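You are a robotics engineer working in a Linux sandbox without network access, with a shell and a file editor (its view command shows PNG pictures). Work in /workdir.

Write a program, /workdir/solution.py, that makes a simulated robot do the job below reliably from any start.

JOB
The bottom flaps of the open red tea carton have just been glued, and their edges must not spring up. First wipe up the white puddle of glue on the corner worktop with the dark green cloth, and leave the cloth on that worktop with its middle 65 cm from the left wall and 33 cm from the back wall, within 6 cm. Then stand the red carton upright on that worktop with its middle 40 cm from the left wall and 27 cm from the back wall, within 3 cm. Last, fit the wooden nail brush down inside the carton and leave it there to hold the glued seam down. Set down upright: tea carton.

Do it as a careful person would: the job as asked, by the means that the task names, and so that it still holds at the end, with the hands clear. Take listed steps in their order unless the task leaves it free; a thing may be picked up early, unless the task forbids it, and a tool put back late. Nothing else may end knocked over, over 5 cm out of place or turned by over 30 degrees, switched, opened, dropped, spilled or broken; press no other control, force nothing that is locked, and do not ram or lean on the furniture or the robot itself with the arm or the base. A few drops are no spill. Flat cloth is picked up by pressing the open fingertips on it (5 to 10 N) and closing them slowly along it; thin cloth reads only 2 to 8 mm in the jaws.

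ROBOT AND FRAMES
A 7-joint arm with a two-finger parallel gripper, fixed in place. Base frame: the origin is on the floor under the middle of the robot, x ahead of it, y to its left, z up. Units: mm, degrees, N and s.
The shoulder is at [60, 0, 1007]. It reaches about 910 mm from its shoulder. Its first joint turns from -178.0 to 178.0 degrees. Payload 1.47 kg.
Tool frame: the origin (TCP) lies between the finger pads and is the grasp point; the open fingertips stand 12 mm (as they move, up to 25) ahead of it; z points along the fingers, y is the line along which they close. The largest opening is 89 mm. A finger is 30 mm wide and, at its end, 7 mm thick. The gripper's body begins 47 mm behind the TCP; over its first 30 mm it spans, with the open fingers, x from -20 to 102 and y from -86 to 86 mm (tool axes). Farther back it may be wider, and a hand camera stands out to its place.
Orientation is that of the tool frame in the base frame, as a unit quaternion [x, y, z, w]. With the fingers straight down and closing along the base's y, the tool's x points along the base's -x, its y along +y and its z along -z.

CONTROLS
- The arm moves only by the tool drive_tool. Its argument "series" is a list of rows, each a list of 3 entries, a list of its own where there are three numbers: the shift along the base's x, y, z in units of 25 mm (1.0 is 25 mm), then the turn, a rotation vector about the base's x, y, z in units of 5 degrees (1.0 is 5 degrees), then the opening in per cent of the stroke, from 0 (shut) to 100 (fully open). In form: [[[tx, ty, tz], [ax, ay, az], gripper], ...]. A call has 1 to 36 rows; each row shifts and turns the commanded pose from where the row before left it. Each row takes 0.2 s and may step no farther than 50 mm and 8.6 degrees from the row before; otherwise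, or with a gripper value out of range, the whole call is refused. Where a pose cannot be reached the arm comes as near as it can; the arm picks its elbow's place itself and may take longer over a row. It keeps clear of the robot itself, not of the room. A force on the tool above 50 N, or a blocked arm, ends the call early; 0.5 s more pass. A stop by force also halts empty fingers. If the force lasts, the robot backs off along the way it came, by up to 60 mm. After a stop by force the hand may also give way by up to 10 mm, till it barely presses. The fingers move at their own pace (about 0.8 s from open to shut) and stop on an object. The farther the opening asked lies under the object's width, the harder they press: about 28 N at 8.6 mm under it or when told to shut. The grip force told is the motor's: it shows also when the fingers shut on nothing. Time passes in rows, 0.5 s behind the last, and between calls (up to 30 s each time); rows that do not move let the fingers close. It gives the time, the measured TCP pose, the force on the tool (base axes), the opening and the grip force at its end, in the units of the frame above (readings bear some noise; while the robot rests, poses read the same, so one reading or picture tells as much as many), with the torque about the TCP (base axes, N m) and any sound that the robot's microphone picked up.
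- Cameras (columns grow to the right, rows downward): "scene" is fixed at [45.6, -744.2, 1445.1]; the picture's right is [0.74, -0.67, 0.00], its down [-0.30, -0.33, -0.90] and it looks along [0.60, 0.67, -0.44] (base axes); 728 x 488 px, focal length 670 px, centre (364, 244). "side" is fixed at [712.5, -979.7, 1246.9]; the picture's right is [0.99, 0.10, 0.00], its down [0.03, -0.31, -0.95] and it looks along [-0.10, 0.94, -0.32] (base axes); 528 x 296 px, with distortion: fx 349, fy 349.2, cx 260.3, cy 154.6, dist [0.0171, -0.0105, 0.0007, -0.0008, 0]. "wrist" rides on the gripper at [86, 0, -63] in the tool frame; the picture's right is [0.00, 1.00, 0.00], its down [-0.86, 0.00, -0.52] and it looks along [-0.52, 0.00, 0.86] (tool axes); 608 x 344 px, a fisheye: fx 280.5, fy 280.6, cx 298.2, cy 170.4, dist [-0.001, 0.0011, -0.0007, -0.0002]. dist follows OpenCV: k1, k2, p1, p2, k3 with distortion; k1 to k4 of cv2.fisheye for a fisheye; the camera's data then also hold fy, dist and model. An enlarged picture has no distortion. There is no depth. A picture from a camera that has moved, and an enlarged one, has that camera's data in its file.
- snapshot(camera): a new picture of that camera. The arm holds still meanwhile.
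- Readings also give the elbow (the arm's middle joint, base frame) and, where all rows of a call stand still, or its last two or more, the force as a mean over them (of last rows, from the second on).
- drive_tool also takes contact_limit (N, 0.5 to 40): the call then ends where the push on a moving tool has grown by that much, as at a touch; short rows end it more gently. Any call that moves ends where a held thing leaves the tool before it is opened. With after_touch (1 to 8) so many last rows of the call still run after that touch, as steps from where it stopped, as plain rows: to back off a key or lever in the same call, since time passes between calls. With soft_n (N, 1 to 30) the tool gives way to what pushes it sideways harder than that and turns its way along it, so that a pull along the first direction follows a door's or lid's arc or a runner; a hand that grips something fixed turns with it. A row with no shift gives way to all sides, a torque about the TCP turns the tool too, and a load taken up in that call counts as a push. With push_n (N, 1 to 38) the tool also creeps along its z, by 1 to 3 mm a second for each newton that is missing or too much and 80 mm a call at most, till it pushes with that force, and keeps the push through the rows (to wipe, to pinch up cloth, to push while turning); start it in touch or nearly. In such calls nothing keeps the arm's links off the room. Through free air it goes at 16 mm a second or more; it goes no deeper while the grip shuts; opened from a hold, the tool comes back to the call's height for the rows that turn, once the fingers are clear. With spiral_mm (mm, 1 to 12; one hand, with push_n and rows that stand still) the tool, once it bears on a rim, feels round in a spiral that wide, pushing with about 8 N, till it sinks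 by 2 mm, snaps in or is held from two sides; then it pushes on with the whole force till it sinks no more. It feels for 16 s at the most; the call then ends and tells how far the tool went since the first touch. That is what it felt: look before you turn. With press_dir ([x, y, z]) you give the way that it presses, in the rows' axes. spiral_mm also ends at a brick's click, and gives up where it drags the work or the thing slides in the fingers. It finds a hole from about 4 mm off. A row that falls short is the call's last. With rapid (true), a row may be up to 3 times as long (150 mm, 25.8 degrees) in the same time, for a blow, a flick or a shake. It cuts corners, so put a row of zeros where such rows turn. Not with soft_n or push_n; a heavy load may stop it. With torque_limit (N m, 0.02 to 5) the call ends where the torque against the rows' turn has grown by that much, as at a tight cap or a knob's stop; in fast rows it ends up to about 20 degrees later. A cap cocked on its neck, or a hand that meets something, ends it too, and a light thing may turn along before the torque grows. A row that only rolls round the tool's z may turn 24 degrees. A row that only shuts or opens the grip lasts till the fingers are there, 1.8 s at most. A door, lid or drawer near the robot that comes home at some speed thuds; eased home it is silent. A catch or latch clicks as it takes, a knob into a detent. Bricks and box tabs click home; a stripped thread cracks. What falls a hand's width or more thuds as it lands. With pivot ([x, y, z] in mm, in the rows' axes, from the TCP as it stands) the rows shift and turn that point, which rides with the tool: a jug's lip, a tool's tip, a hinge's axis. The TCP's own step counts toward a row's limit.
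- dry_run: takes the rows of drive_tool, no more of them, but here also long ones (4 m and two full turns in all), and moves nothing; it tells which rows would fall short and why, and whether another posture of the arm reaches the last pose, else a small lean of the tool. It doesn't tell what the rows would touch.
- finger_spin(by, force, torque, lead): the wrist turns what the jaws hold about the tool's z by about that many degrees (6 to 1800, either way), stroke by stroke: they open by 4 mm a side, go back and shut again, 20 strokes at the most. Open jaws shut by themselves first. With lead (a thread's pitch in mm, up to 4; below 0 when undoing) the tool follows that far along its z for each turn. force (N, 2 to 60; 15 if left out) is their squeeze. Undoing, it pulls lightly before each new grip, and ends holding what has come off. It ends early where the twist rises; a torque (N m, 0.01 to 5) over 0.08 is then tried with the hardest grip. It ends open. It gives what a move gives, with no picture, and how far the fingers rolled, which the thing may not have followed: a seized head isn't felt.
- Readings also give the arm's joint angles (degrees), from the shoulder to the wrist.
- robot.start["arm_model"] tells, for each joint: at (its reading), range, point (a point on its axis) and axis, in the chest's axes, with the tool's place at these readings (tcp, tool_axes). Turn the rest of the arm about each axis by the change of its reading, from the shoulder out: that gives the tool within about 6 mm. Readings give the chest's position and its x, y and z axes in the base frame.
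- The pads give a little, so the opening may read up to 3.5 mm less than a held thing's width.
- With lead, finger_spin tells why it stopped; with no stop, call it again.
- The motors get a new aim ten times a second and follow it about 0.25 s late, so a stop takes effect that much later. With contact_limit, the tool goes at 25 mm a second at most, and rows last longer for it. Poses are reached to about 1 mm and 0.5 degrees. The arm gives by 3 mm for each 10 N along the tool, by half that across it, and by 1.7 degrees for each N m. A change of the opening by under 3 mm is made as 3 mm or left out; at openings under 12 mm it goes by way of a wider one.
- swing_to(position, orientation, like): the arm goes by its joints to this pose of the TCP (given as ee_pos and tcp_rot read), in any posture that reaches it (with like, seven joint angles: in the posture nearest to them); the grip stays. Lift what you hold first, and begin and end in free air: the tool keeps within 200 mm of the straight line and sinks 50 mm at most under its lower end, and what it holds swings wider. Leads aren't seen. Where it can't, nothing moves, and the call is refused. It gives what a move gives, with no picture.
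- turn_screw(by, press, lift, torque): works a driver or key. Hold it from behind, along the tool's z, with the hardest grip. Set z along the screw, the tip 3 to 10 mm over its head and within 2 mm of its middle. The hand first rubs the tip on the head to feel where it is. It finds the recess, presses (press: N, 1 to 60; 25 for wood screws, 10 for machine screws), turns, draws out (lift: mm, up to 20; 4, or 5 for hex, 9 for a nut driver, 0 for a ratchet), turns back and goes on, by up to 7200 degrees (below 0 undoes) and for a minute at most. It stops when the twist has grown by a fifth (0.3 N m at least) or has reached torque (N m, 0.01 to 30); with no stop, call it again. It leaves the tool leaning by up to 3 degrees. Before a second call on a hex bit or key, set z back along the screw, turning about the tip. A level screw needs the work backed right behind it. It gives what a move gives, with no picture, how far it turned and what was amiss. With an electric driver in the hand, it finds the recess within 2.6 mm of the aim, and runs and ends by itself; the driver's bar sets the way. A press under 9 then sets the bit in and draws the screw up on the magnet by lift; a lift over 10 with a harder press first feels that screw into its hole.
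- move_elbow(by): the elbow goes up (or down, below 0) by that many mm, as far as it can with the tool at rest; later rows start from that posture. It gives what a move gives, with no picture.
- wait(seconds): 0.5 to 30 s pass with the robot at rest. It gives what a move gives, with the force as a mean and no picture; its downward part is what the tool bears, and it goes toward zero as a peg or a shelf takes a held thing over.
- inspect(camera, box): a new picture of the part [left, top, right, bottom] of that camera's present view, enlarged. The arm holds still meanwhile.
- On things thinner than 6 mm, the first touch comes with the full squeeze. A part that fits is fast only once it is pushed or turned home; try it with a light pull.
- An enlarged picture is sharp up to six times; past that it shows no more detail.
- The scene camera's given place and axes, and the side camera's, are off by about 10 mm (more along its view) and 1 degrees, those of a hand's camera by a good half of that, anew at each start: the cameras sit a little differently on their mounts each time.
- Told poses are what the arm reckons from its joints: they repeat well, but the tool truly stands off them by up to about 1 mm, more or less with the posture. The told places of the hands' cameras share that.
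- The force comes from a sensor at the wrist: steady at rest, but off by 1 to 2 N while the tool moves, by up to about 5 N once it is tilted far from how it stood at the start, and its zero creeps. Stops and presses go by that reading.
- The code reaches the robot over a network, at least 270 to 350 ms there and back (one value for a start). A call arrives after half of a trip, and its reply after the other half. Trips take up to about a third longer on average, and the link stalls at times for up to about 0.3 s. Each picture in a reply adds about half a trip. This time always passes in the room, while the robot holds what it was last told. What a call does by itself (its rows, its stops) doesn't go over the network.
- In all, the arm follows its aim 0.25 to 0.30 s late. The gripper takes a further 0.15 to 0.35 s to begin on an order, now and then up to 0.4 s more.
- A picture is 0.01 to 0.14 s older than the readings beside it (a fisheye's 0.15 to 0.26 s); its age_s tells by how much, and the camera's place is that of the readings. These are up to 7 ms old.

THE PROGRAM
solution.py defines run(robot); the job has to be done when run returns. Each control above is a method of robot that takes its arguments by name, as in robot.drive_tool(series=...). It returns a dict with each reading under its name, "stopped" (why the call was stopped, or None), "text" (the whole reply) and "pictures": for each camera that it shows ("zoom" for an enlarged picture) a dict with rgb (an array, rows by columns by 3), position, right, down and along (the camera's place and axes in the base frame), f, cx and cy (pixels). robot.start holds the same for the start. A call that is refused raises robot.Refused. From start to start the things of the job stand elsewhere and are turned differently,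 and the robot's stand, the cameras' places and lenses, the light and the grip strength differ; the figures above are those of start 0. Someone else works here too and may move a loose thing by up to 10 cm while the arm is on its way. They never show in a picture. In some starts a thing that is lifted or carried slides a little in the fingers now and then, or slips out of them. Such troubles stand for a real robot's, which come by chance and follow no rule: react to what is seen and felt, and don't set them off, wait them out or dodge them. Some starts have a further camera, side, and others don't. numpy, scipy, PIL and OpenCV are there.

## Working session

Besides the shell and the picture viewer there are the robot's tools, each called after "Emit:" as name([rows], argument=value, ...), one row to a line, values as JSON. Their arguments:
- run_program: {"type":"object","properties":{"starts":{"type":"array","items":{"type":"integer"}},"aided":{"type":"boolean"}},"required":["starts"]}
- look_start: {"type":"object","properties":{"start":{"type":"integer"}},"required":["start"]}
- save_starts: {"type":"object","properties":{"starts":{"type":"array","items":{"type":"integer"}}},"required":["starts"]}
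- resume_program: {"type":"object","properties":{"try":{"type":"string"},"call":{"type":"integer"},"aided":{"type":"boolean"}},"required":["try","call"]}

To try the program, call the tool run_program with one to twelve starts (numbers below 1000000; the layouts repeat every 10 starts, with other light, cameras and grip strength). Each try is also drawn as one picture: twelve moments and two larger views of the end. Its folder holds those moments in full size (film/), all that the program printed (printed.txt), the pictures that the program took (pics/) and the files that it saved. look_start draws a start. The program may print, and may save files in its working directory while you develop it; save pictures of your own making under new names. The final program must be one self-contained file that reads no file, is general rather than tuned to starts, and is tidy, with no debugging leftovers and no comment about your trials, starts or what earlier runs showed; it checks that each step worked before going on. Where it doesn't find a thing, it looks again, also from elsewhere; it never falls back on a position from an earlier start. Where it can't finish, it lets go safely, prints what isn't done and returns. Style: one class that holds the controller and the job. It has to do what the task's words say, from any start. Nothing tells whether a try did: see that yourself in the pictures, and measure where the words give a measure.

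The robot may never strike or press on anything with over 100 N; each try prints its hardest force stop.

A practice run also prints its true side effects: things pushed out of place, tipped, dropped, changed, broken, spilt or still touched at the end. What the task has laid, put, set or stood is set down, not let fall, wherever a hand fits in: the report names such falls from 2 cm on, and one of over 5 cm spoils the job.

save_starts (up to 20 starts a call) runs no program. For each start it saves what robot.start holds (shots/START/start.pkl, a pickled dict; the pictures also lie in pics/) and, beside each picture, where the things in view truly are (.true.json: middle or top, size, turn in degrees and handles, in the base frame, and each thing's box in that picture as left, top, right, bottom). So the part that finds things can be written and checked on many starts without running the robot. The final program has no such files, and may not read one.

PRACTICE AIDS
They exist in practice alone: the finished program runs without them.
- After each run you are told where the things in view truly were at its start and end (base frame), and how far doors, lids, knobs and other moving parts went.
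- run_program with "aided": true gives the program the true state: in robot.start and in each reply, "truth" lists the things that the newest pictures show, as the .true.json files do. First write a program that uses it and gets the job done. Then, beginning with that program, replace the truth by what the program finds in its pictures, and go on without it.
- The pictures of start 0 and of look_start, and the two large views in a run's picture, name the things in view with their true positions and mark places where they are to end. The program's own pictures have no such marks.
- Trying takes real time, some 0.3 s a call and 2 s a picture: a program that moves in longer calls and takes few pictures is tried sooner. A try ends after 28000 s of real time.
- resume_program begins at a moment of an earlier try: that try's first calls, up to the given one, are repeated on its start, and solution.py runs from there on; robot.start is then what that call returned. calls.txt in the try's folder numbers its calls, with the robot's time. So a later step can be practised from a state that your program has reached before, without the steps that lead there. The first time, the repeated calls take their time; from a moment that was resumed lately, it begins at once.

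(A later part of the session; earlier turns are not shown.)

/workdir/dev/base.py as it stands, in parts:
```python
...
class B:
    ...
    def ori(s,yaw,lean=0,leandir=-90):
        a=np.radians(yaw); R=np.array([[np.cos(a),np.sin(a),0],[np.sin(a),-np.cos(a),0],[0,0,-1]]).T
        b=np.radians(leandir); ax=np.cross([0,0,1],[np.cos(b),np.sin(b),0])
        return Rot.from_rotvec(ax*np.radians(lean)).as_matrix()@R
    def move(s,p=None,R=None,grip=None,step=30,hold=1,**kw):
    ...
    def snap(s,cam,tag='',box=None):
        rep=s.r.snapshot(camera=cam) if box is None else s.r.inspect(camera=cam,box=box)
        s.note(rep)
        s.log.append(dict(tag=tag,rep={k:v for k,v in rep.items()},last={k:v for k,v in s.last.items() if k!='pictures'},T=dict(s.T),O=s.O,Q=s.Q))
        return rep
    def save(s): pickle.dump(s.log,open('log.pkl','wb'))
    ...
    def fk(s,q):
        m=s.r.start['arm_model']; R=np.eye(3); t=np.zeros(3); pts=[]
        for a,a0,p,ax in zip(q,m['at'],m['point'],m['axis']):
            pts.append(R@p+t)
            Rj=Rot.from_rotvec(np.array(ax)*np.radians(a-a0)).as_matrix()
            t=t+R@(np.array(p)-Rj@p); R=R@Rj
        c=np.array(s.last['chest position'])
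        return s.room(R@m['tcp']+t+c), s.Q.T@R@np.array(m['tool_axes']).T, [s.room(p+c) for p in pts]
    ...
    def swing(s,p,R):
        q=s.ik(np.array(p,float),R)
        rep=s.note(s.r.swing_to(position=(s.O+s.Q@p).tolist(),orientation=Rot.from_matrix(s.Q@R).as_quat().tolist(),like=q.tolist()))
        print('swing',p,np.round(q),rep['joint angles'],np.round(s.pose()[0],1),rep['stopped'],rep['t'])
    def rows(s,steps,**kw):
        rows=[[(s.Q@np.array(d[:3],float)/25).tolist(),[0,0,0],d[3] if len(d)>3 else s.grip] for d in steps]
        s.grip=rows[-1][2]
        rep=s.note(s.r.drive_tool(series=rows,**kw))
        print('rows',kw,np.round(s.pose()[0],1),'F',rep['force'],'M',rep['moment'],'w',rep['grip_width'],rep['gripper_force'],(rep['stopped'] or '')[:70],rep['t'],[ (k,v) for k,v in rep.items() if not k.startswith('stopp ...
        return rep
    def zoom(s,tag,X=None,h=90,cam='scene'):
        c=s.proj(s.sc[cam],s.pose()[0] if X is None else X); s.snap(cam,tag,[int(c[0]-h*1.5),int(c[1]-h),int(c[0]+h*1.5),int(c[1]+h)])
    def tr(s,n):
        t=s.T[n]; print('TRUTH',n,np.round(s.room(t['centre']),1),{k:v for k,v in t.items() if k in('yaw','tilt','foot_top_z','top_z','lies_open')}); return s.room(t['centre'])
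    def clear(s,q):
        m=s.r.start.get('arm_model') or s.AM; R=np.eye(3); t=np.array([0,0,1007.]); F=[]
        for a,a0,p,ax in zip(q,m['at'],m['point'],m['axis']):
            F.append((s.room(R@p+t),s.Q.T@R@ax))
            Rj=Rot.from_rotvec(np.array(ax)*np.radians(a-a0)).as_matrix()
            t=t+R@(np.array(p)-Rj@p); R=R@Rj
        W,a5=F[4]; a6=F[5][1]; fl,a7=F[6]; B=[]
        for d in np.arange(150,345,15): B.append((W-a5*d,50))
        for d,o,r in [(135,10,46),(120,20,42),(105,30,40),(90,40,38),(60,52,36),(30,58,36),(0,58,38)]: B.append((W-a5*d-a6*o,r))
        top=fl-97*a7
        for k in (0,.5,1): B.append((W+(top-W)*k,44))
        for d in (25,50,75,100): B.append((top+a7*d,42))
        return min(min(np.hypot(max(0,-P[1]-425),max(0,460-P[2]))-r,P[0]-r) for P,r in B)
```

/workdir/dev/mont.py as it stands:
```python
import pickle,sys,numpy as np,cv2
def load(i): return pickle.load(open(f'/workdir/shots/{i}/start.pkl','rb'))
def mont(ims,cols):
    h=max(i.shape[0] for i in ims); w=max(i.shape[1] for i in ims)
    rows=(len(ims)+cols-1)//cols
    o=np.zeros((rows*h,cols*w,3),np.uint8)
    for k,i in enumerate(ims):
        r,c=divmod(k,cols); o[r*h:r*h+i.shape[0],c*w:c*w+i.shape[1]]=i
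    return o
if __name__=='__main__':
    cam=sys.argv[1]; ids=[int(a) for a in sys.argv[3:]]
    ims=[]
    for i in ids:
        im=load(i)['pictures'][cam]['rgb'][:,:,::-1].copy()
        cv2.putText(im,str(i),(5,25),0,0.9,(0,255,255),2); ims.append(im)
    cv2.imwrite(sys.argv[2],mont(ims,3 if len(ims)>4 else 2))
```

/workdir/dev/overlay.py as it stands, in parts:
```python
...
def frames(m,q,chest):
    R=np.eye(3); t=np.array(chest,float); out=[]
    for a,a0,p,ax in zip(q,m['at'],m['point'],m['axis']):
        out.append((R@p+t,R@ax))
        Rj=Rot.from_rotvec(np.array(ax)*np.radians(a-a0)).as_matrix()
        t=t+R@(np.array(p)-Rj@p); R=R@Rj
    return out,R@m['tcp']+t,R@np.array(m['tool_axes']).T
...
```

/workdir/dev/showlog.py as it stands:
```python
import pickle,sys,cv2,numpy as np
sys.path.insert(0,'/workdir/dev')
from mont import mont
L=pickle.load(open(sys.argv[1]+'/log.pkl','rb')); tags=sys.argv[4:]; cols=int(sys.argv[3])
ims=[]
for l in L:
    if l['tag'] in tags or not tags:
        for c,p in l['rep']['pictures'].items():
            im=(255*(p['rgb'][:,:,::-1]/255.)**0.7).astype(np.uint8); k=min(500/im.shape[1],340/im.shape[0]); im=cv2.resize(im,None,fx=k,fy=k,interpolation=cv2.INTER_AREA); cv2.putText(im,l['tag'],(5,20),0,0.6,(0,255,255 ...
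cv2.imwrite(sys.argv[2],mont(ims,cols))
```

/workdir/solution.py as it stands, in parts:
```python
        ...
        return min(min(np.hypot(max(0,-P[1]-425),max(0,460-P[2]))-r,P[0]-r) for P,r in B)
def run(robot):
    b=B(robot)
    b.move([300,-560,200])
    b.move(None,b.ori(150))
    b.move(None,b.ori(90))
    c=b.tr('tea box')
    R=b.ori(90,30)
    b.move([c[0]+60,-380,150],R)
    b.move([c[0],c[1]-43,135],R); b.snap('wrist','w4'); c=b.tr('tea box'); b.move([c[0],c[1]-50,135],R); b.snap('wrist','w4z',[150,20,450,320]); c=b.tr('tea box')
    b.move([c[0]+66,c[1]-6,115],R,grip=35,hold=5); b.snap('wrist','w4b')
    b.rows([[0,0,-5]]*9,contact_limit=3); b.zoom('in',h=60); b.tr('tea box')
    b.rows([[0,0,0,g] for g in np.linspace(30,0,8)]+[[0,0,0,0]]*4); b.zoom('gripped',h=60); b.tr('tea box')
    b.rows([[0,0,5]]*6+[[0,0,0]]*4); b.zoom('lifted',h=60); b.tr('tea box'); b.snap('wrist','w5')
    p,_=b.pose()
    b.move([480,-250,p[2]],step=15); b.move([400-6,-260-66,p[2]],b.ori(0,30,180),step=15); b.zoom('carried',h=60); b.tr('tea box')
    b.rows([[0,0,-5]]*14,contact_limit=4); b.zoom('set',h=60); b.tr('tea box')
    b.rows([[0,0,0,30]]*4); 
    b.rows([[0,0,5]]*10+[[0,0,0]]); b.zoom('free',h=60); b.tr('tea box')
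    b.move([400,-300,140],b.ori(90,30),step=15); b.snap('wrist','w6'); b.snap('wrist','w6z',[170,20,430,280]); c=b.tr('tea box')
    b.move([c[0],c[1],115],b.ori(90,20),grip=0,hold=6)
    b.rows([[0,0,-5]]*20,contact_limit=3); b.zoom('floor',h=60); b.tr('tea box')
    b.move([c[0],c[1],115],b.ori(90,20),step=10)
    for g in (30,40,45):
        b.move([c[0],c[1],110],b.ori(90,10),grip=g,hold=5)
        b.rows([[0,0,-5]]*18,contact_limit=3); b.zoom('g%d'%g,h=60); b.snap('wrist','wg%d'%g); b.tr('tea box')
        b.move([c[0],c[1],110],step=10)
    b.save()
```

View /workdir/view/a.png

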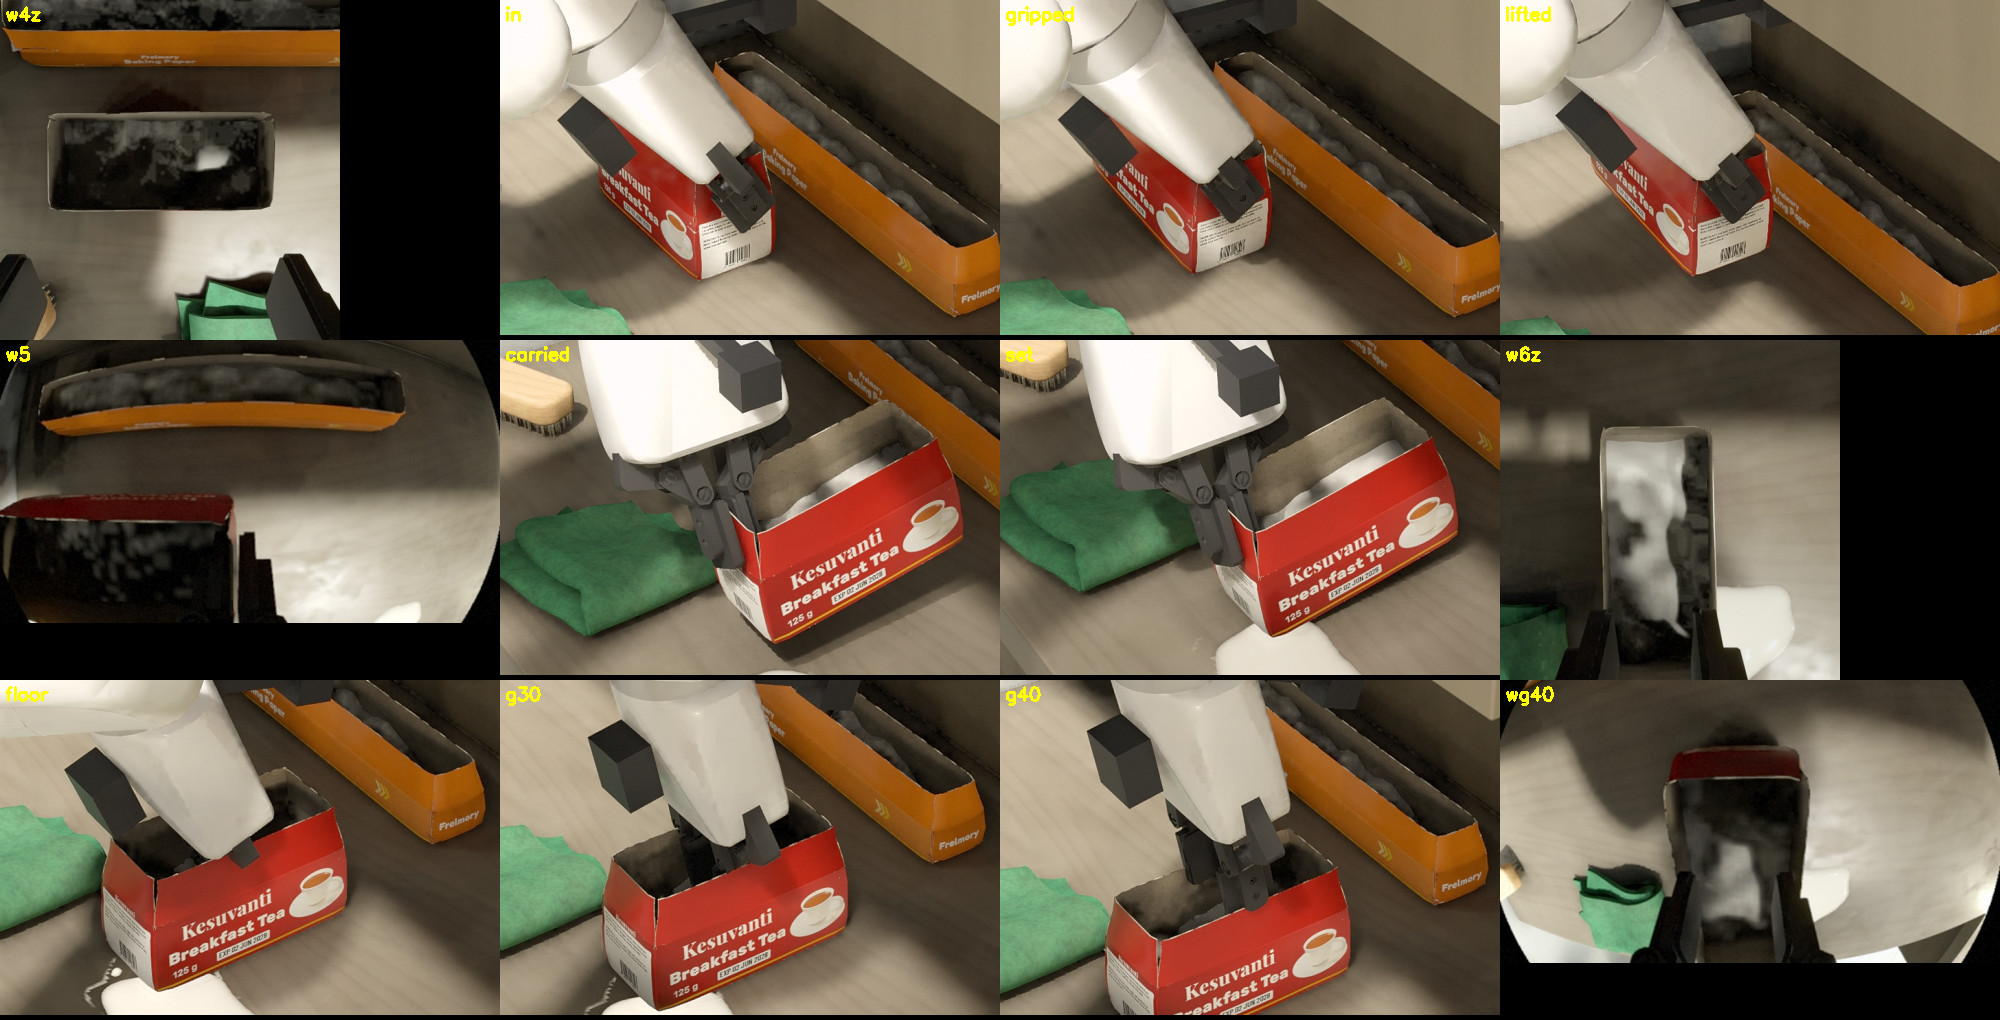

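```bash
cd /workdir; sed -n 24,30p runs/008_start9/calls.txt; python3 - <<'E'
import pickle
s=open('dev/base.py').read()
am=pickle.load(open('shots/9/start.pkl','rb'))['arm_model']
s=s.replace("m=s.r.start['arm_model']","m=s.r.start.get('arm_model') or s.AM")
open('dev/base.py','w').write(s)
open('solution.py','w').write(s+'    AM=%r\n'%am+'''
def run(robot):
    b=B(robot); print(list(robot.start)); c=b.tr('tea box')
    for g in (34,36,38):
        b.move([c[0],c[1],110],b.ori(90,10),grip=0,hold=5)
        b.move(grip=g,hold=5)
        b.rows([[0,0,-5]]*12,contact_limit=3); b.tr('tea box')
        b.move([c[0],c[1],110],step=10)
    b.move([380,-380,130],b.ori(70,20),grip=65)
    n=b.tr('nail brush'); a=b.T['nail brush']['yaw']+90; ax=np.array([np.cos(np.radians(a)),np.sin(np.radians(a)),0])
    b.move([200,-380,100],b.ori(a,0))
    b.move(n+28*ax+[0,0,60],b.ori(a,0)); b.snap('wrist','wb'); n=b.tr('nail brush')
    b.move(n+28*ax+[0,0,27],step=8); b.zoom('atbrush',h=50)
    b.rows([[0,0,0,g] for g in np.linspace(60,25,8)]+[[0,0,0,25]]*3)
    b.rows([[0,0,5]]*6+[[0,0,0]]*4); b.zoom('lifted',h=50); b.tr('nail brush'); b.snap('wrist','wb2')
    b.move([200,-380,130],b.ori(a,0))
    b.move([399,-400,150],b.ori(90,22))
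    c=b.tr('tea box')
    b.move([c[0],c[1]+15,150],b.ori(90,22),step=15); b.zoom('over',h=60); b.snap('wrist','wb3'); b.tr('nail brush')
    b.rows([[0,0,-5]]*18,contact_limit=3); b.zoom('down',h=60); b.snap('wrist','wb4'); b.tr('nail brush'); b.tr('tea box')
    b.rows([[0,0,0,45]]*4);b.tr('nail brush')
    b.rows([[0,0,5]]*8+[[0,0,0]]); b.snap('wrist','wb5'); b.tr('nail brush'); b.tr('tea box')
    b.move([400,-310,150],b.ori(90,30),grip=100); b.snap('wrist','wb6'); b.zoom('end',h=60); b.tr('nail brush')
    b.save()
''')
E
```

```text
24 48.8 s drive_tool
25 49.2 s inspect
26 52.9 s drive_tool
27 53.2 s snapshot
28 53.8 s inspect
29 56.5 s drive_tool
30 60.3 s drive_tool
```

Emit:
resume_program(try="008_start9", call=27, aided=true)

```text
start 9: the program ran to its end; ended at 130 s after 37 calls; force stops 2, the hardest at 70 N; side effects: tea box is still touched; picture: runs/009_start9/film.png
truly, at the start (base frame, mm): dark green cloth middle [452.0, 163.0, 863.0], its own corners [[498.0, 223.0, 855.0], [488.0, 212.0, 861.0], [512.0, 195.0, 855.0], [455.0, 230.0, 864.0]], 29% lying open; corner worktop top [575.0, 15.0, 850.0], turned -90.0 degrees; tea box middle [613.0, 236.0, 889.0], turned -90.0 degrees; nail brush middle [481.0, 369.0, 867.0], turned 114.0 degrees
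truly, at the end (base frame, mm): dark green cloth middle [452.0, 163.0, 863.0], its own corners [[498.0, 223.0, 855.0], [488.0, 212.0, 861.0], [512.0, 195.0, 855.0], [455.0, 230.0, 864.0]], 29% lying open; corner worktop top [575.0, 15.0, 850.0], turned -90.0 degrees; tea box middle [483.0, 45.0, 972.0], turned -179.0 degrees; nail brush middle [481.0, 369.0, 867.0], turned 114.0 degrees; baking paper box middle [720.0, 194.0, 874.0], turned -90.0 degrees; night light switch middle [755.0, -315.0, 996.0], turned to -8.0 degrees (shut -8.0, open 8.0)
truly, parts that move: left black switch turns from -6 (shut) to 6 (open) degrees: -6 at the start, -6 to -6 on the way, -6 at the end; right black switch turns from -6 (shut) to 6 (open) degrees: -6 at the start, -6 to -6 on the way, -6 at the end; night light switch turns from -8 (shut) to 8 (open) degrees: -8 at the start, -8 to -8 on the way, -8 at the end
row 6: the force on the tool passed its limit at 70 N (the readings are from after the stop); the commanded pose is now the measured one t 90.5
rows {} [  83.1 -340.    72.9] F [-0.7, -5.3, 0.4] M [0.55, -0.05, 0.28] w 22.0 0.0  94.8 [('mean force', [-0.34, -4.71, 0.54]), ('stops so far', '2, the hardest at 70 N')]
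rows {} [  83.7 -340.2  101.3] F [-0.4, -4.6, -2.4] M [0.25, -0.14, 0.22] w 22.0 0.0  97.7 [('mean force', [-0.46, -4.53, -2.28]), ('stops so far', '2, the hardest at 70 N')]
TRUTH nail brush [  76. -324.   17.] {'yaw': 114.0, 'tilt': 0, 'foot_top_z': [850.0, 884.0]}
move cl 31/17 [ 200. -380.  130.] -> [ 198.3 -380.6  131.4] angerr 0.3 J [-54.9, 40.5, 106.3, 118.5, -39.7, 78.5, -48.2] F [0.0, 0.0, -0.4] w 22.0 None t 100.9
move cl 61/62 [ 399. -400.  150.] -> [ 399.9 -399.9  149.1] angerr 0.2 J [-121.3, 56.5, 141.0, 151.3, -47.9, 63.9, 46.0] F [-1.1, -0.1, -0.1] w 22.0 None t 105.0
TRUTH tea box [ 399. -259.   39.] {'yaw': -179.0, 'tilt': 0, 'foot_top_z': [850.0, 928.0]}
move cl 37/26 [ 399. -244.  150.] -> [ 398.5 -243.9  150.7] angerr 0.2 J [-97.2, 28.9, 111.3, 126.3, -42.6, 49.2, 36.0] F [-0.9, 0.0, 0.5] w 22.0 None t 108.3
TRUTH nail brush [  76. -324.   17.] {'yaw': 114.0, 'tilt': 0, 'foot_top_z': [850.0, 884.0]}
rows {'contact_limit': 3} [ 398.9 -243.1   64.3] F [-1.7, -0.5, 1.3] M [-0.01, -0.14, 0.05] w 21.6 0.0 stopped in row 18: the force on the tool changed by as much as was ask 114.1 [('stops so far', '2, the hardest at 70 N')]
TRUTH nail brush [  76. -324.   17.] {'yaw': 114.0, 'tilt': 0, 'foot_top_z': [850.0, 884.0]}
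TRUTH tea box [ 399. -259.   39.] {'yaw': -179.0, 'tilt': 0, 'foot_top_z': [850.0, 928.0]}
rows {} [ 398.2 -243.7   64.6] F [-0.7, -0.7, 1.5] M [-0.02, -0.16, 0.03] w 22.0 0.1  121.7 [('mean force', [-0.74, -0.7, 1.4]), ('stops so far', '2, the hardest at 70 N')]
TRUTH nail brush [  76. -324.   17.] {'yaw': 114.0, 'tilt': 0, 'foot_top_z': [850.0, 884.0]}
rows {} [ 398.7 -243.7  103.6] F [-1.3, -0.2, -1.3] M [0.01, -0.21, 0.04] w 22.0 0.1  124.4 [('stops so far', '2, the hardest at 70 N')]
TRUTH nail brush [  76. -324.   17.] {'yaw': 114.0, 'tilt': 0, 'foot_top_z': [850.0, 884.0]}
TRUTH tea box [ 399. -259.   78.] {'yaw': -179.0, 'tilt': 0, 'foot_top_z': [889.0, 967.0]}
move cl 52/54 [ 400. -310.  150.] -> [ 399.8 -309.9  149.9] angerr 0.4 J [-116.9, 41.7, 130.0, 144.2, -56.7, 46.0, 47.6] F [-1.7, 0.0, -1.5] w 22.0 None t 128.5
TRUTH nail brush [  76. -324.   17.] {'yaw': 114.0, 'tilt': 0, 'foot_top_z': [850.0, 884.0]}
```

```bash
cd /workdir; d=$(ls -d runs/* | tail -1); grep -v '^move' $d/printed.txt | cut -c1-150; python3 dev/showlog.py $d view/a.png 4 wb atbrush lifted wb2 over wb3 down wb4 wb5 wb6 end
```

```text
['stopped', 'text', 't', 'ee_pos', 'tcp_rot', 'force', 'moment', 'grip_width', 'gripper_force', 'joint angles', 'elbow', 'chest position', 'chest axes
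TRUTH tea box [ 399. -260.   39.] {'yaw': -179.0, 'tilt': 0, 'foot_top_z': [850.0, 928.0]}
rows {'contact_limit': 3} [ 398.2 -259.8   94.7] F [-1.2, -0.1, 2.2] M [0.0, -0.08, 0.02] w 29.9 0.1 stopped in row 6: the force on the tool changed b
TRUTH tea box [ 399. -260.   39.] {'yaw': -179.0, 'tilt': 0, 'foot_top_z': [850.0, 928.0]}
rows {'contact_limit': 3} [ 398.7 -259.8   95. ] F [-0.7, 0.4, 0.2] M [-0.06, -0.11, 0.01] w 32.0 0.0 stopped in row 5: the force on the tool changed 
TRUTH tea box [ 399. -259.   39.] {'yaw': -179.0, 'tilt': 0, 'foot_top_z': [850.0, 928.0]}
rows {'contact_limit': 3} [ 399.  -260.3   94.9] F [-1.0, -0.3, 1.2] M [-0.02, -0.05, 0.0] w 33.8 0.5 stopped in row 5: the force on the tool changed 
TRUTH tea box [ 399. -259.   39.] {'yaw': -179.0, 'tilt': 0, 'foot_top_z': [850.0, 928.0]}
TRUTH nail brush [  76. -324.   17.] {'yaw': 114.0, 'tilt': 0, 'foot_top_z': [850.0, 884.0]}
TRUTH nail brush [  76. -324.   17.] {'yaw': 114.0, 'tilt': 0, 'foot_top_z': [850.0, 884.0]}
rows {} [  83.1 -340.    72.9] F [-0.7, -5.3, 0.4] M [0.55, -0.05, 0.28] w 22.0 0.0  94.8 [('mean force', [-0.34, -4.71, 0.54]), ('stops so far', '2, 
rows {} [  83.7 -340.2  101.3] F [-0.4, -4.6, -2.4] M [0.25, -0.14, 0.22] w 22.0 0.0  97.7 [('mean force', [-0.46, -4.53, -2.28]), ('stops so far', '2
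TRUTH nail brush [  76. -324.   17.] {'yaw': 114.0, 'tilt': 0, 'foot_top_z': [850.0, 884.0]}
TRUTH tea box [ 399. -259.   39.] {'yaw': -179.0, 'tilt': 0, 'foot_top_z': [850.0, 928.0]}
TRUTH nail brush [  76. -324.   17.] {'yaw': 114.0, 'tilt': 0, 'foot_top_z': [850.0, 884.0]}
rows {'contact_limit': 3} [ 398.9 -243.1   64.3] F [-1.7, -0.5, 1.3] M [-0.01, -0.14, 0.05] w 21.6 0.0 stopped in row 18: the force on the tool change
TRUTH nail brush [  76. -324.   17.] {'yaw': 114.0, 'tilt': 0, 'foot_top_z': [850.0, 884.0]}
TRUTH tea box [ 399. -259.   39.] {'yaw': -179.0, 'tilt': 0, 'foot_top_z': [850.0, 928.0]}
rows {} [ 398.2 -243.7   64.6] F [-0.7, -0.7, 1.5] M [-0.02, -0.16, 0.03] w 22.0 0.1  121.7 [('mean force', [-0.74, -0.7, 1.4]), ('stops so far', '2, 
TRUTH nail brush [  76. -324.   17.] {'yaw': 114.0, 'tilt': 0, 'foot_top_z': [850.0, 884.0]}
rows {} [ 398.7 -243.7  103.6] F [-1.3, -0.2, -1.3] M [0.01, -0.21, 0.04] w 22.0 0.1  124.4 [('stops so far', '2, the hardest at 70 N')]
TRUTH nail brush [  76. -324.   17.] {'yaw': 114.0, 'tilt': 0, 'foot_top_z': [850.0, 884.0]}
TRUTH tea box [ 399. -259.   78.] {'yaw': -179.0, 'tilt': 0, 'foot_top_z': [889.0, 967.0]}
TRUTH nail brush [  76. -324.   17.] {'yaw': 114.0, 'tilt': 0, 'foot_top_z': [850.0, 884.0]}
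```

View /workdir/view/a.png

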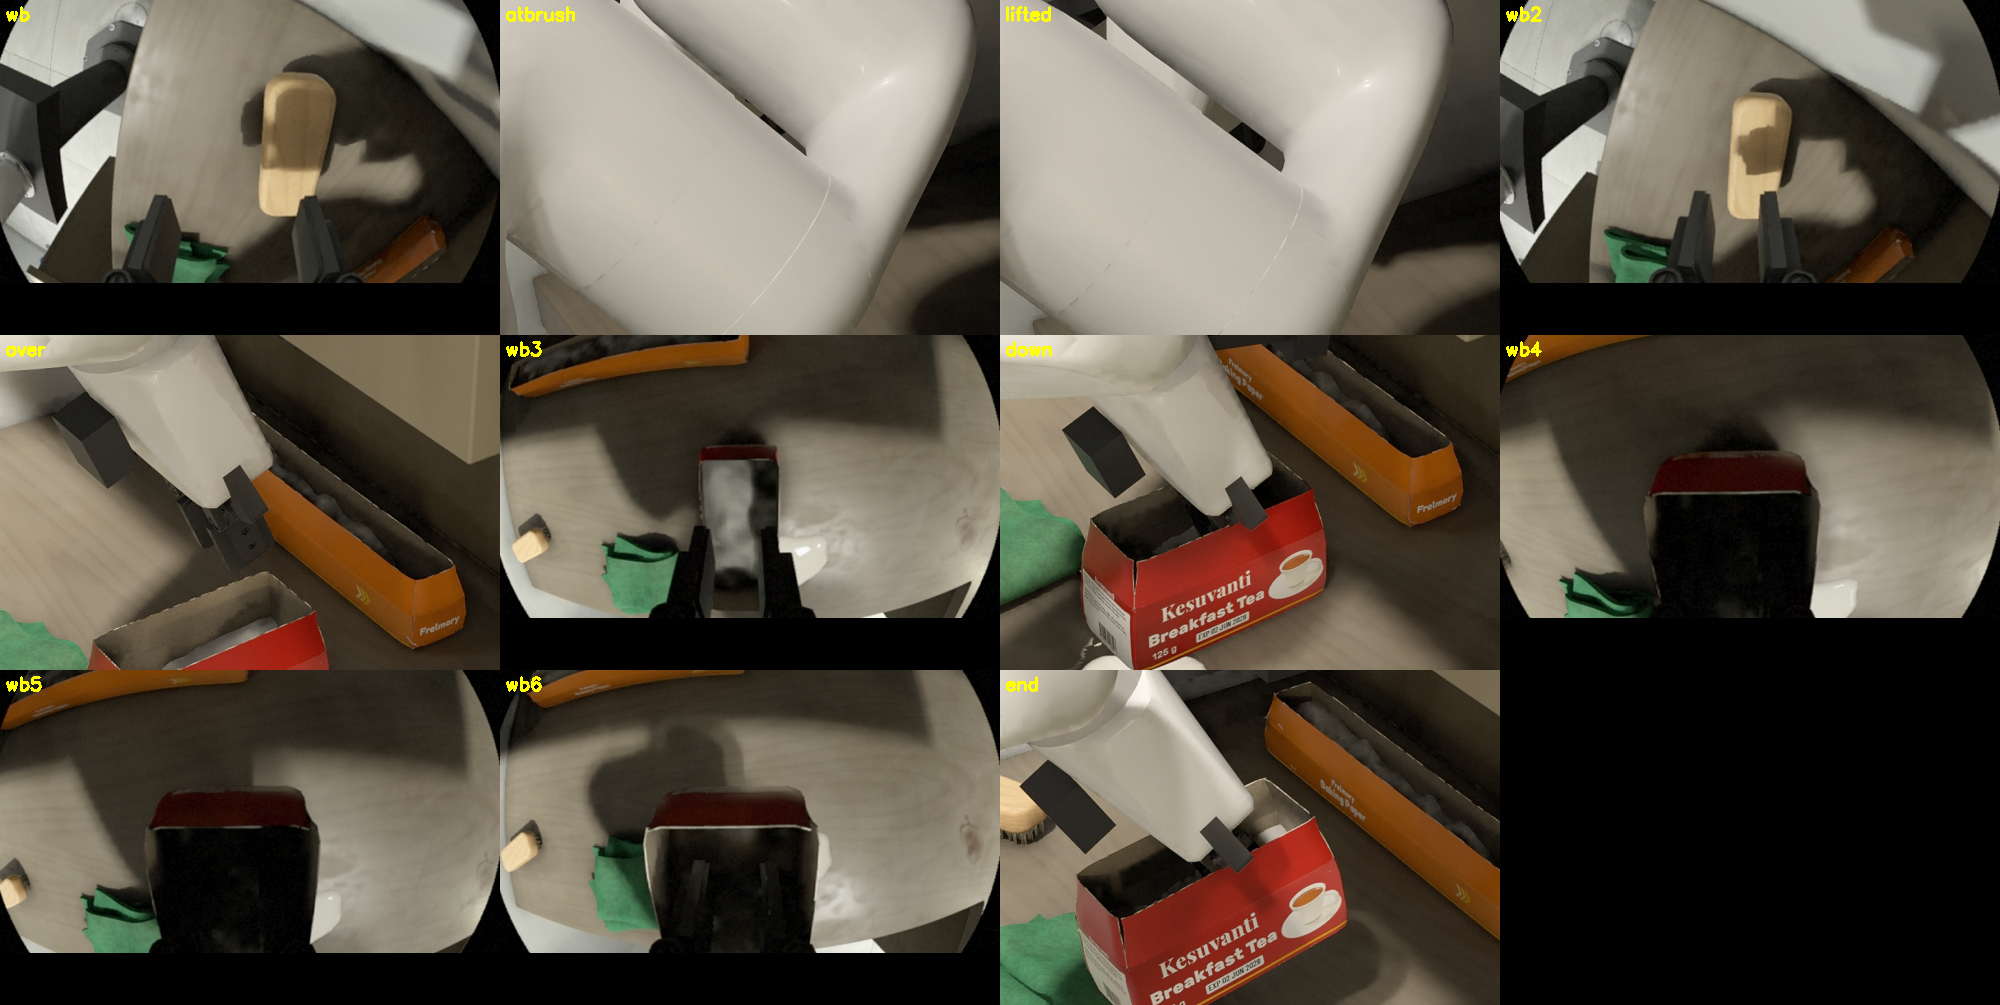

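```bash
cd /workdir; cat > dev/iktest.py <<'E'
import sys,re,pickle,numpy as np; sys.path.insert(0,'dev')
from scipy.spatial.transform import Rotation as Rot
from overlay import frames
def test(run,st,W,bias):
    m=pickle.load(open(f'shots/{st}/start.pkl','rb'))['arm_model']
    J=[]; 
    for l in open(run+'/printed.txt'):
        if l.startswith('move'): J.append(np.array(eval(re.search(r'J (\[.*?\])',l).group(1))))
        elif l.startswith('rows'): J.append(None)
    out=[]
    for a,b in zip(J,J[1:]):
        if a is None or b is None or np.abs(a-b).max()<5: continue
        _,p0,R0=frames(m,a,[0,0,0]); _,p1,R1=frames(m,b,[0,0,0]); q=a.copy(); w=Rot.from_matrix(R1@R0.T).as_rotvec(); n=20
        for k in list(range(1,n+1))+[n,n]:
            F,p,R=frames(m,q,[0,0,0]); Jc=np.array([np.r_[np.cross(ax,p-o),ax*300] for o,ax in F]).T
            e=np.r_[p0+(p1-p0)*k/n-p,300*Rot.from_matrix(Rot.from_rotvec(w*k/n).as_matrix()@R0@R.T).as_rotvec()]
            q=q+np.degrees(W*(np.linalg.pinv(Jc*W)@e))
        out.append((b[2]-a[2],q[2]-a[2],a[2],a[1]))
    return np.array(out)
for run,st in (('runs/003_start2',2),('runs/009_start9',9)):
    print(np.round(test(run,st,np.ones(7),0)).astype(int).T)
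E
python3 dev/iktest.py; grep '^move' runs/009_start9/printed.txt | sed -n 10,14p | cut -c1-250
```

```text
[[ 12  10  -1   4   5   3 -10   7  26   7  -2 -31 -17  -3 -40  54]
 [ 12   9   0   3   5   3 -10   7  26   7  -3 -30 -17  -3 -39  54]
 [ -8   3  13  12  16  21  24  14  22  48  54  52  21   4   1 -39]
 [-32 -32 -33 -29 -29 -16 -17 -16 -16  -8  -6  12 -39 -28 -47 -24]]
[[ 37 -34 -20   2  35 -30]
 [ 38 -34 -20   2  35 -30]
 [100 137 103  83 106 141]
 [ 30  48  44  43  40  56]]
move cl 62/62 [ 380. -380.  130.] -> [ 380.1 -380.2  129.6] angerr 0.2 J [-118.1, 47.6, 137.4, 149.1, -47.0, 58.0, 67.2] F [-0.7, 0.4, 0.0] w 58.0 None t 81.5
move cl 53/34 [ 200. -380.  100.] -> [ 199.8 -379.4  101.1] angerr 0.1 J [-53.3, 44.0, 103.3, 121.5, -44.3, 76.2, -45.8] F [-0.7, 0.0, -0.1] w 58.0 None t 86.0
move cl 7/16 [  50. -335.   77.] -> [  98.2 -349.6   85. ] angerr 0.8 J [-23.7, 43.0, 83.0, 104.1, -44.3, 75.0, -43.8] F [-0.5, -2.2, 0.2] w 58.0 stopped in row 6: the force on the tool passed its limit at 50 N (the readings are from after the stop);
move cl 7/24 [  50. -335.   44.] -> [  80.4 -341.1   71.7] angerr 11.2 J [-28.6, 47.3, 84.7, 109.0, -46.5, 63.7, -48.7] F [-0.3, 0.6, -2.3] w 58.0 stopped in row 6: the force on the tool passed its limit at 70 N (the readings are from after the stop)
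move cl 31/17 [ 200. -380.  130.] -> [ 198.3 -380.6  131.4] angerr 0.3 J [-54.9, 40.5, 106.3, 118.5, -39.7, 78.5, -48.2] F [0.0, 0.0, -0.4] w 22.0 None t 100.9
```

```bash
cd /workdir; python3 - <<'E'
s=open('dev/base.py').read()
open('solution.py','w').write(s+'''
def run(robot):
    b=B(robot); c=b.tr('tea box')
    b.move([400,-430,200],b.ori(90,40),grip=65)
    b.swing([420,-430,200],b.ori(90,40))
    n=b.tr('nail brush'); a=(b.T['nail brush']['yaw']+90)%180; ax=np.array([np.cos(np.radians(a)),np.sin(np.radians(a)),0])
    R=b.ori(a+180,35,a)
    b.swing([260,-380,130],b.ori(a+150,35,a-30))
    G=lambda n:n+27.5*ax+[0,0,17]-13*R[:,2]
    b.move(G(n)+[0,0,45],R); b.snap('wrist','wb'); n=b.tr('nail brush')
    b.move(G(n),step=8); b.zoom('atbrush',h=50); b.snap('wrist','wb1')
    b.rows([[0,0,0,g] for g in np.linspace(60,25,8)]+[[0,0,0,25]]*3)
    b.rows([[0,0,5]]*6+[[0,0,0]]*4); b.zoom('lifted',h=50); b.tr('nail brush'); b.snap('wrist','wb2')
    b.move([260,-380,90],b.ori(a+150,35,a-30))
    b.move([300,-400,150],b.ori(90,35))
    c=b.tr('tea box')
    b.move([c[0],c[1]-38,145],b.ori(90,35),step=15); b.zoom('over',h=60); b.snap('wrist','wb3'); b.tr('nail brush')
    b.move([c[0],c[1]-32,135],b.ori(90,20),step=15); b.tr('nail brush')
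    b.move([c[0],c[1]-30,120],b.ori(90,0),step=15); b.zoom('tilted',h=60); b.snap('wrist','wb3b'); b.tr('nail brush')
    b.rows([[0,0,-3]]*5,contact_limit=2); b.zoom('down',h=60); b.snap('wrist','wb4'); b.tr('nail brush'); b.tr('tea box')
    b.rows([[0,0,0,50]]*4);b.snap('wrist','wb5');b.tr('nail brush')
    b.rows([[0,-5,3]]*4+[[0,0,0]]); b.tr('tea box')
    b.move([400,-310,150],b.ori(90,30),grip=100); b.snap('wrist','wb6'); b.zoom('end',h=60); b.tr('nail brush')
    b.save()
''')
E
```

```text
(no output)
```

Emit:
resume_program(try="008_start9", call=27, aided=true)

```text
start 9: the program ran to its end; ended at 104 s after 31 calls; force stops 0; side effects: none; picture: runs/010_start9/film.png
truly, at the start (base frame, mm): dark green cloth middle [452.0, 163.0, 863.0], its own corners [[498.0, 223.0, 855.0], [488.0, 212.0, 861.0], [512.0, 195.0, 855.0], [455.0, 230.0, 864.0]], 29% lying open; corner worktop top [575.0, 15.0, 850.0], turned -90.0 degrees; tea box middle [613.0, 236.0, 889.0], turned -90.0 degrees; nail brush middle [481.0, 369.0, 867.0], turned 114.0 degrees
truly, at the end (base frame, mm): dark green cloth middle [452.0, 163.0, 863.0], its own corners [[498.0, 223.0, 855.0], [488.0, 212.0, 861.0], [512.0, 195.0, 855.0], [455.0, 230.0, 864.0]], 29% lying open; corner worktop top [575.0, 15.0, 850.0], turned -90.0 degrees; tea box middle [544.0, 46.0, 889.0], turned -179.0 degrees; nail brush middle [527.0, 46.0, 870.0], turned 2.0 degrees; baking paper box middle [720.0, 194.0, 874.0], turned -90.0 degrees; night light switch middle [755.0, -315.0, 996.0], turned to -8.0 degrees (shut -8.0, open 8.0)
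truly, parts that move: night light switch turns from -8 (shut) to 8 (open) degrees: -8 at the start, -8 to -8 on the way, -8 at the end; right black switch turns from -6 (shut) to 6 (open) degrees: -6 at the start, -6 to -6 on the way, -6 at the end; left black switch turns from -6 (shut) to 6 (open) degrees: -6 at the start, -6 to -6 on the way, -6 at the end
F [-0.4, -0.7, -0.1] w 58.0 None t 69.9
rows {} [ 108.4 -309.6   44.7] F [-0.5, -0.9, -0.2] M [0.15, -0.04, -0.08] w 36.0 24.6  75.5 [('mean force', [-0.51, -0.79, -0.2])]
rows {} [ 108.1 -309.4   74.5] F [-0.8, -0.7, -0.7] M [0.1, -0.09, -0.11] w 36.0 25.1  78.4 [('mean force', [-0.8, -0.77, -0.75])]
TRUTH nail brush [  76. -324.   47.] {'yaw': 114.0, 'tilt': 0, 'foot_top_z': [880.0, 914.0]}
move cl 120/120 [ 260. -380.   90.] -> [ 260.6 -380.3   89.6] angerr 0.2 J [12.7, -16.3, 0.2, 144.8, 46.1, 49.1, -101.6] F [-1.2, -0.3, -0.5] w 36.0 None t 81.7
move cl 115/114 [ 300. -400.  150.] -> [ 300.2 -400.   150.9] angerr 0.2 J [-9.2, -51.8, 38.7, 159.0, 27.3, 34.2, 7.7] F [-1.6, 0.1, -0.2] w 36.0 None t 85.5
TRUTH tea box [ 399. -260.   39.] {'yaw': -179.0, 'tilt': 0, 'foot_top_z': [850.0, 928.0]}
move cl 70/70 [ 399. -298.  145.] -> [ 398.7 -297.5  145. ] angerr 0.2 J [-20.1, -27.7, 28.5, 150.6, 21.7, 20.1, -8.5] F [-1.7, 0.1, -0.2] w 36.0 None t 88.5
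TRUTH nail brush [ 398. -263.  117.] {'yaw': 0.0, 'tilt': 0, 'foot_top_z': [950.0, 984.0]}
move cl 49/49 [ 399. -292.  135.] -> [ 399.1 -291.7  135. ] angerr 0.5 J [-26.9, -19.2, 31.8, 137.2, 12.3, 40.1, -3.0] F [-0.8, 0.3, -0.6] w 36.0 None t 91.1
TRUTH nail brush [ 399. -265.   99.] {'yaw': 0.0, 'tilt': 15, 'foot_top_z': [919.0, 978.0]}
move cl 15/16 [ 399. -290.  120.] -> [ 398.7 -290.1  120.2] angerr 0.4 J [-29.7, -3.0, 34.8, 119.2, 2.1, 63.1, 4.5] F [-0.2, -0.4, -0.7] w 36.0 None t 92.8
TRUTH nail brush [ 398. -278.   77.] {'yaw': 0.0, 'tilt': 35, 'foot_top_z': [886.0, 968.0]}
rows {'contact_limit': 2} [ 398.9 -290.1  105.1] F [0.0, -0.1, -0.7] M [0.0, 0.01, 0.01] w 36.0 25.5  95.8 []
TRUTH nail brush [ 399. -277.   62.] {'yaw': 0.0, 'tilt': 35, 'foot_top_z': [871.0, 953.0]}
TRUTH tea box [ 399. -260.   39.] {'yaw': -179.0, 'tilt': 0, 'foot_top_z': [850.0, 928.0]}
rows {} [ 399.  -290.1  105.4] F [0.0, 0.1, -0.1] M [-0.03, 0.0, 0.01] w 45.4 0.1  98.9 [('mean force', [-0.04, 0.04, -0.22])]
TRUTH nail brush [ 399. -278.   20.] {'yaw': 2.0, 'tilt': 0, 'foot_top_z': [853.0, 887.0]}
rows {} [ 399.  -310.2  116.9] F [-0.1, 0.2, -0.3] M [-0.03, -0.01, 0.01] w 45.4 0.1  101.3 []
TRUTH tea box [ 399. -261.   39.] {'yaw': -179.0, 'tilt': 0, 'foot_top_z': [850.0, 928.0]}
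move cl 53/52 [ 400. -310.  150.] -> [ 400.  -310.2  150.1] angerr 0.2 J [-23.4, -29.9, 29.9, 147.6, 21.6, 30.4, -8.8] F [-1.4, -0.2, 0.4] w 88.6 None t 103.2
TRUTH nail brush [ 399. -278.   20.] {'yaw': 2.0, 'tilt': 0, 'foot_top_z': [853.0, 887.0]}
```

```bash
cd /workdir; d=$(ls -d runs/* | tail -1); cat $d/printed.txt | cut -c1-170|head -16; python3 dev/showlog.py $d view/a.png 4 wb atbrush wb2 over wb3 tilted wb3b down wb4 wb5 wb6 end
```

```text
TRUTH tea box [ 399. -260.   39.] {'yaw': -179.0, 'tilt': 0, 'foot_top_z': [850.0, 928.0]}
move cl 129/129 [ 400. -430.  200.] -> [ 401.4 -430.1  199.3] angerr 0.2 J [-128.5, 74.8, 153.9, 161.7, -54.8, 63.4, 50.3] F [-1.7, -0.5, 0.7] w 58.0 None t 56.1
swing [420, -430, 200] [  7. -68.  -0. 166.  -6.  41.  10.] [6.4, -67.6, 0.3, 166.5, -6.0, 41.3, 9.7] [ 419.9 -429.9  200.3] None 61.6
TRUTH nail brush [  76. -324.   17.] {'yaw': 114.0, 'tilt': 0, 'foot_top_z': [850.0, 884.0]}
swing [260, -380, 130] [ 12. -20.   0. 142.  42.  55. -96.] [12.8, -19.8, -0.7, 141.5, 41.7, 54.5, -96.0] [ 259.9 -379.9  129.5] None 64.8
move cl 19/19 [ 108. -310.   90.] -> [ 107.7 -310.2   90.1] angerr 0.5 J [20.5, 15.9, 5.4, 106.7, 38.7, 62.2, -108.0] F [-0.3, -1.0, -0.3] w 58.0 None t 67.1
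TRUTH nail brush [  76. -324.   17.] {'yaw': 114.0, 'tilt': 0, 'foot_top_z': [850.0, 884.0]}
move cl 33/31 [ 108. -310.   45.] -> [ 108.4 -309.7   44.5] angerr 0.2 J [20.3, 19.5, 6.1, 109.2, 40.4, 57.1, -111.8] F [-0.4, -0.7, -0.1] w 58.0 None t 69.9
rows {} [ 108.4 -309.6   44.7] F [-0.5, -0.9, -0.2] M [0.15, -0.04, -0.08] w 36.0 24.6  75.5 [('mean force', [-0.51, -0.79, -0.2])]
rows {} [ 108.1 -309.4   74.5] F [-0.8, -0.7, -0.7] M [0.1, -0.09, -0.11] w 36.0 25.1  78.4 [('mean force', [-0.8, -0.77, -0.75])]
TRUTH nail brush [  76. -324.   47.] {'yaw': 114.0, 'tilt': 0, 'foot_top_z': [880.0, 914.0]}
move cl 120/120 [ 260. -380.   90.] -> [ 260.6 -380.3   89.6] angerr 0.2 J [12.7, -16.3, 0.2, 144.8, 46.1, 49.1, -101.6] F [-1.2, -0.3, -0.5] w 36.0 None t 81.7
move cl 115/114 [ 300. -400.  150.] -> [ 300.2 -400.   150.9] angerr 0.2 J [-9.2, -51.8, 38.7, 159.0, 27.3, 34.2, 7.7] F [-1.6, 0.1, -0.2] w 36.0 None t 85.5
TRUTH tea box [ 399. -260.   39.] {'yaw': -179.0, 'tilt': 0, 'foot_top_z': [850.0, 928.0]}
move cl 70/70 [ 399. -298.  145.] -> [ 398.7 -297.5  145. ] angerr 0.2 J [-20.1, -27.7, 28.5, 150.6, 21.7, 20.1, -8.5] F [-1.7, 0.1, -0.2] w 36.0 None t 88.5
TRUTH nail brush [ 398. -263.  117.] {'yaw': 0.0, 'tilt': 0, 'foot_top_z': [950.0, 984.0]}
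```

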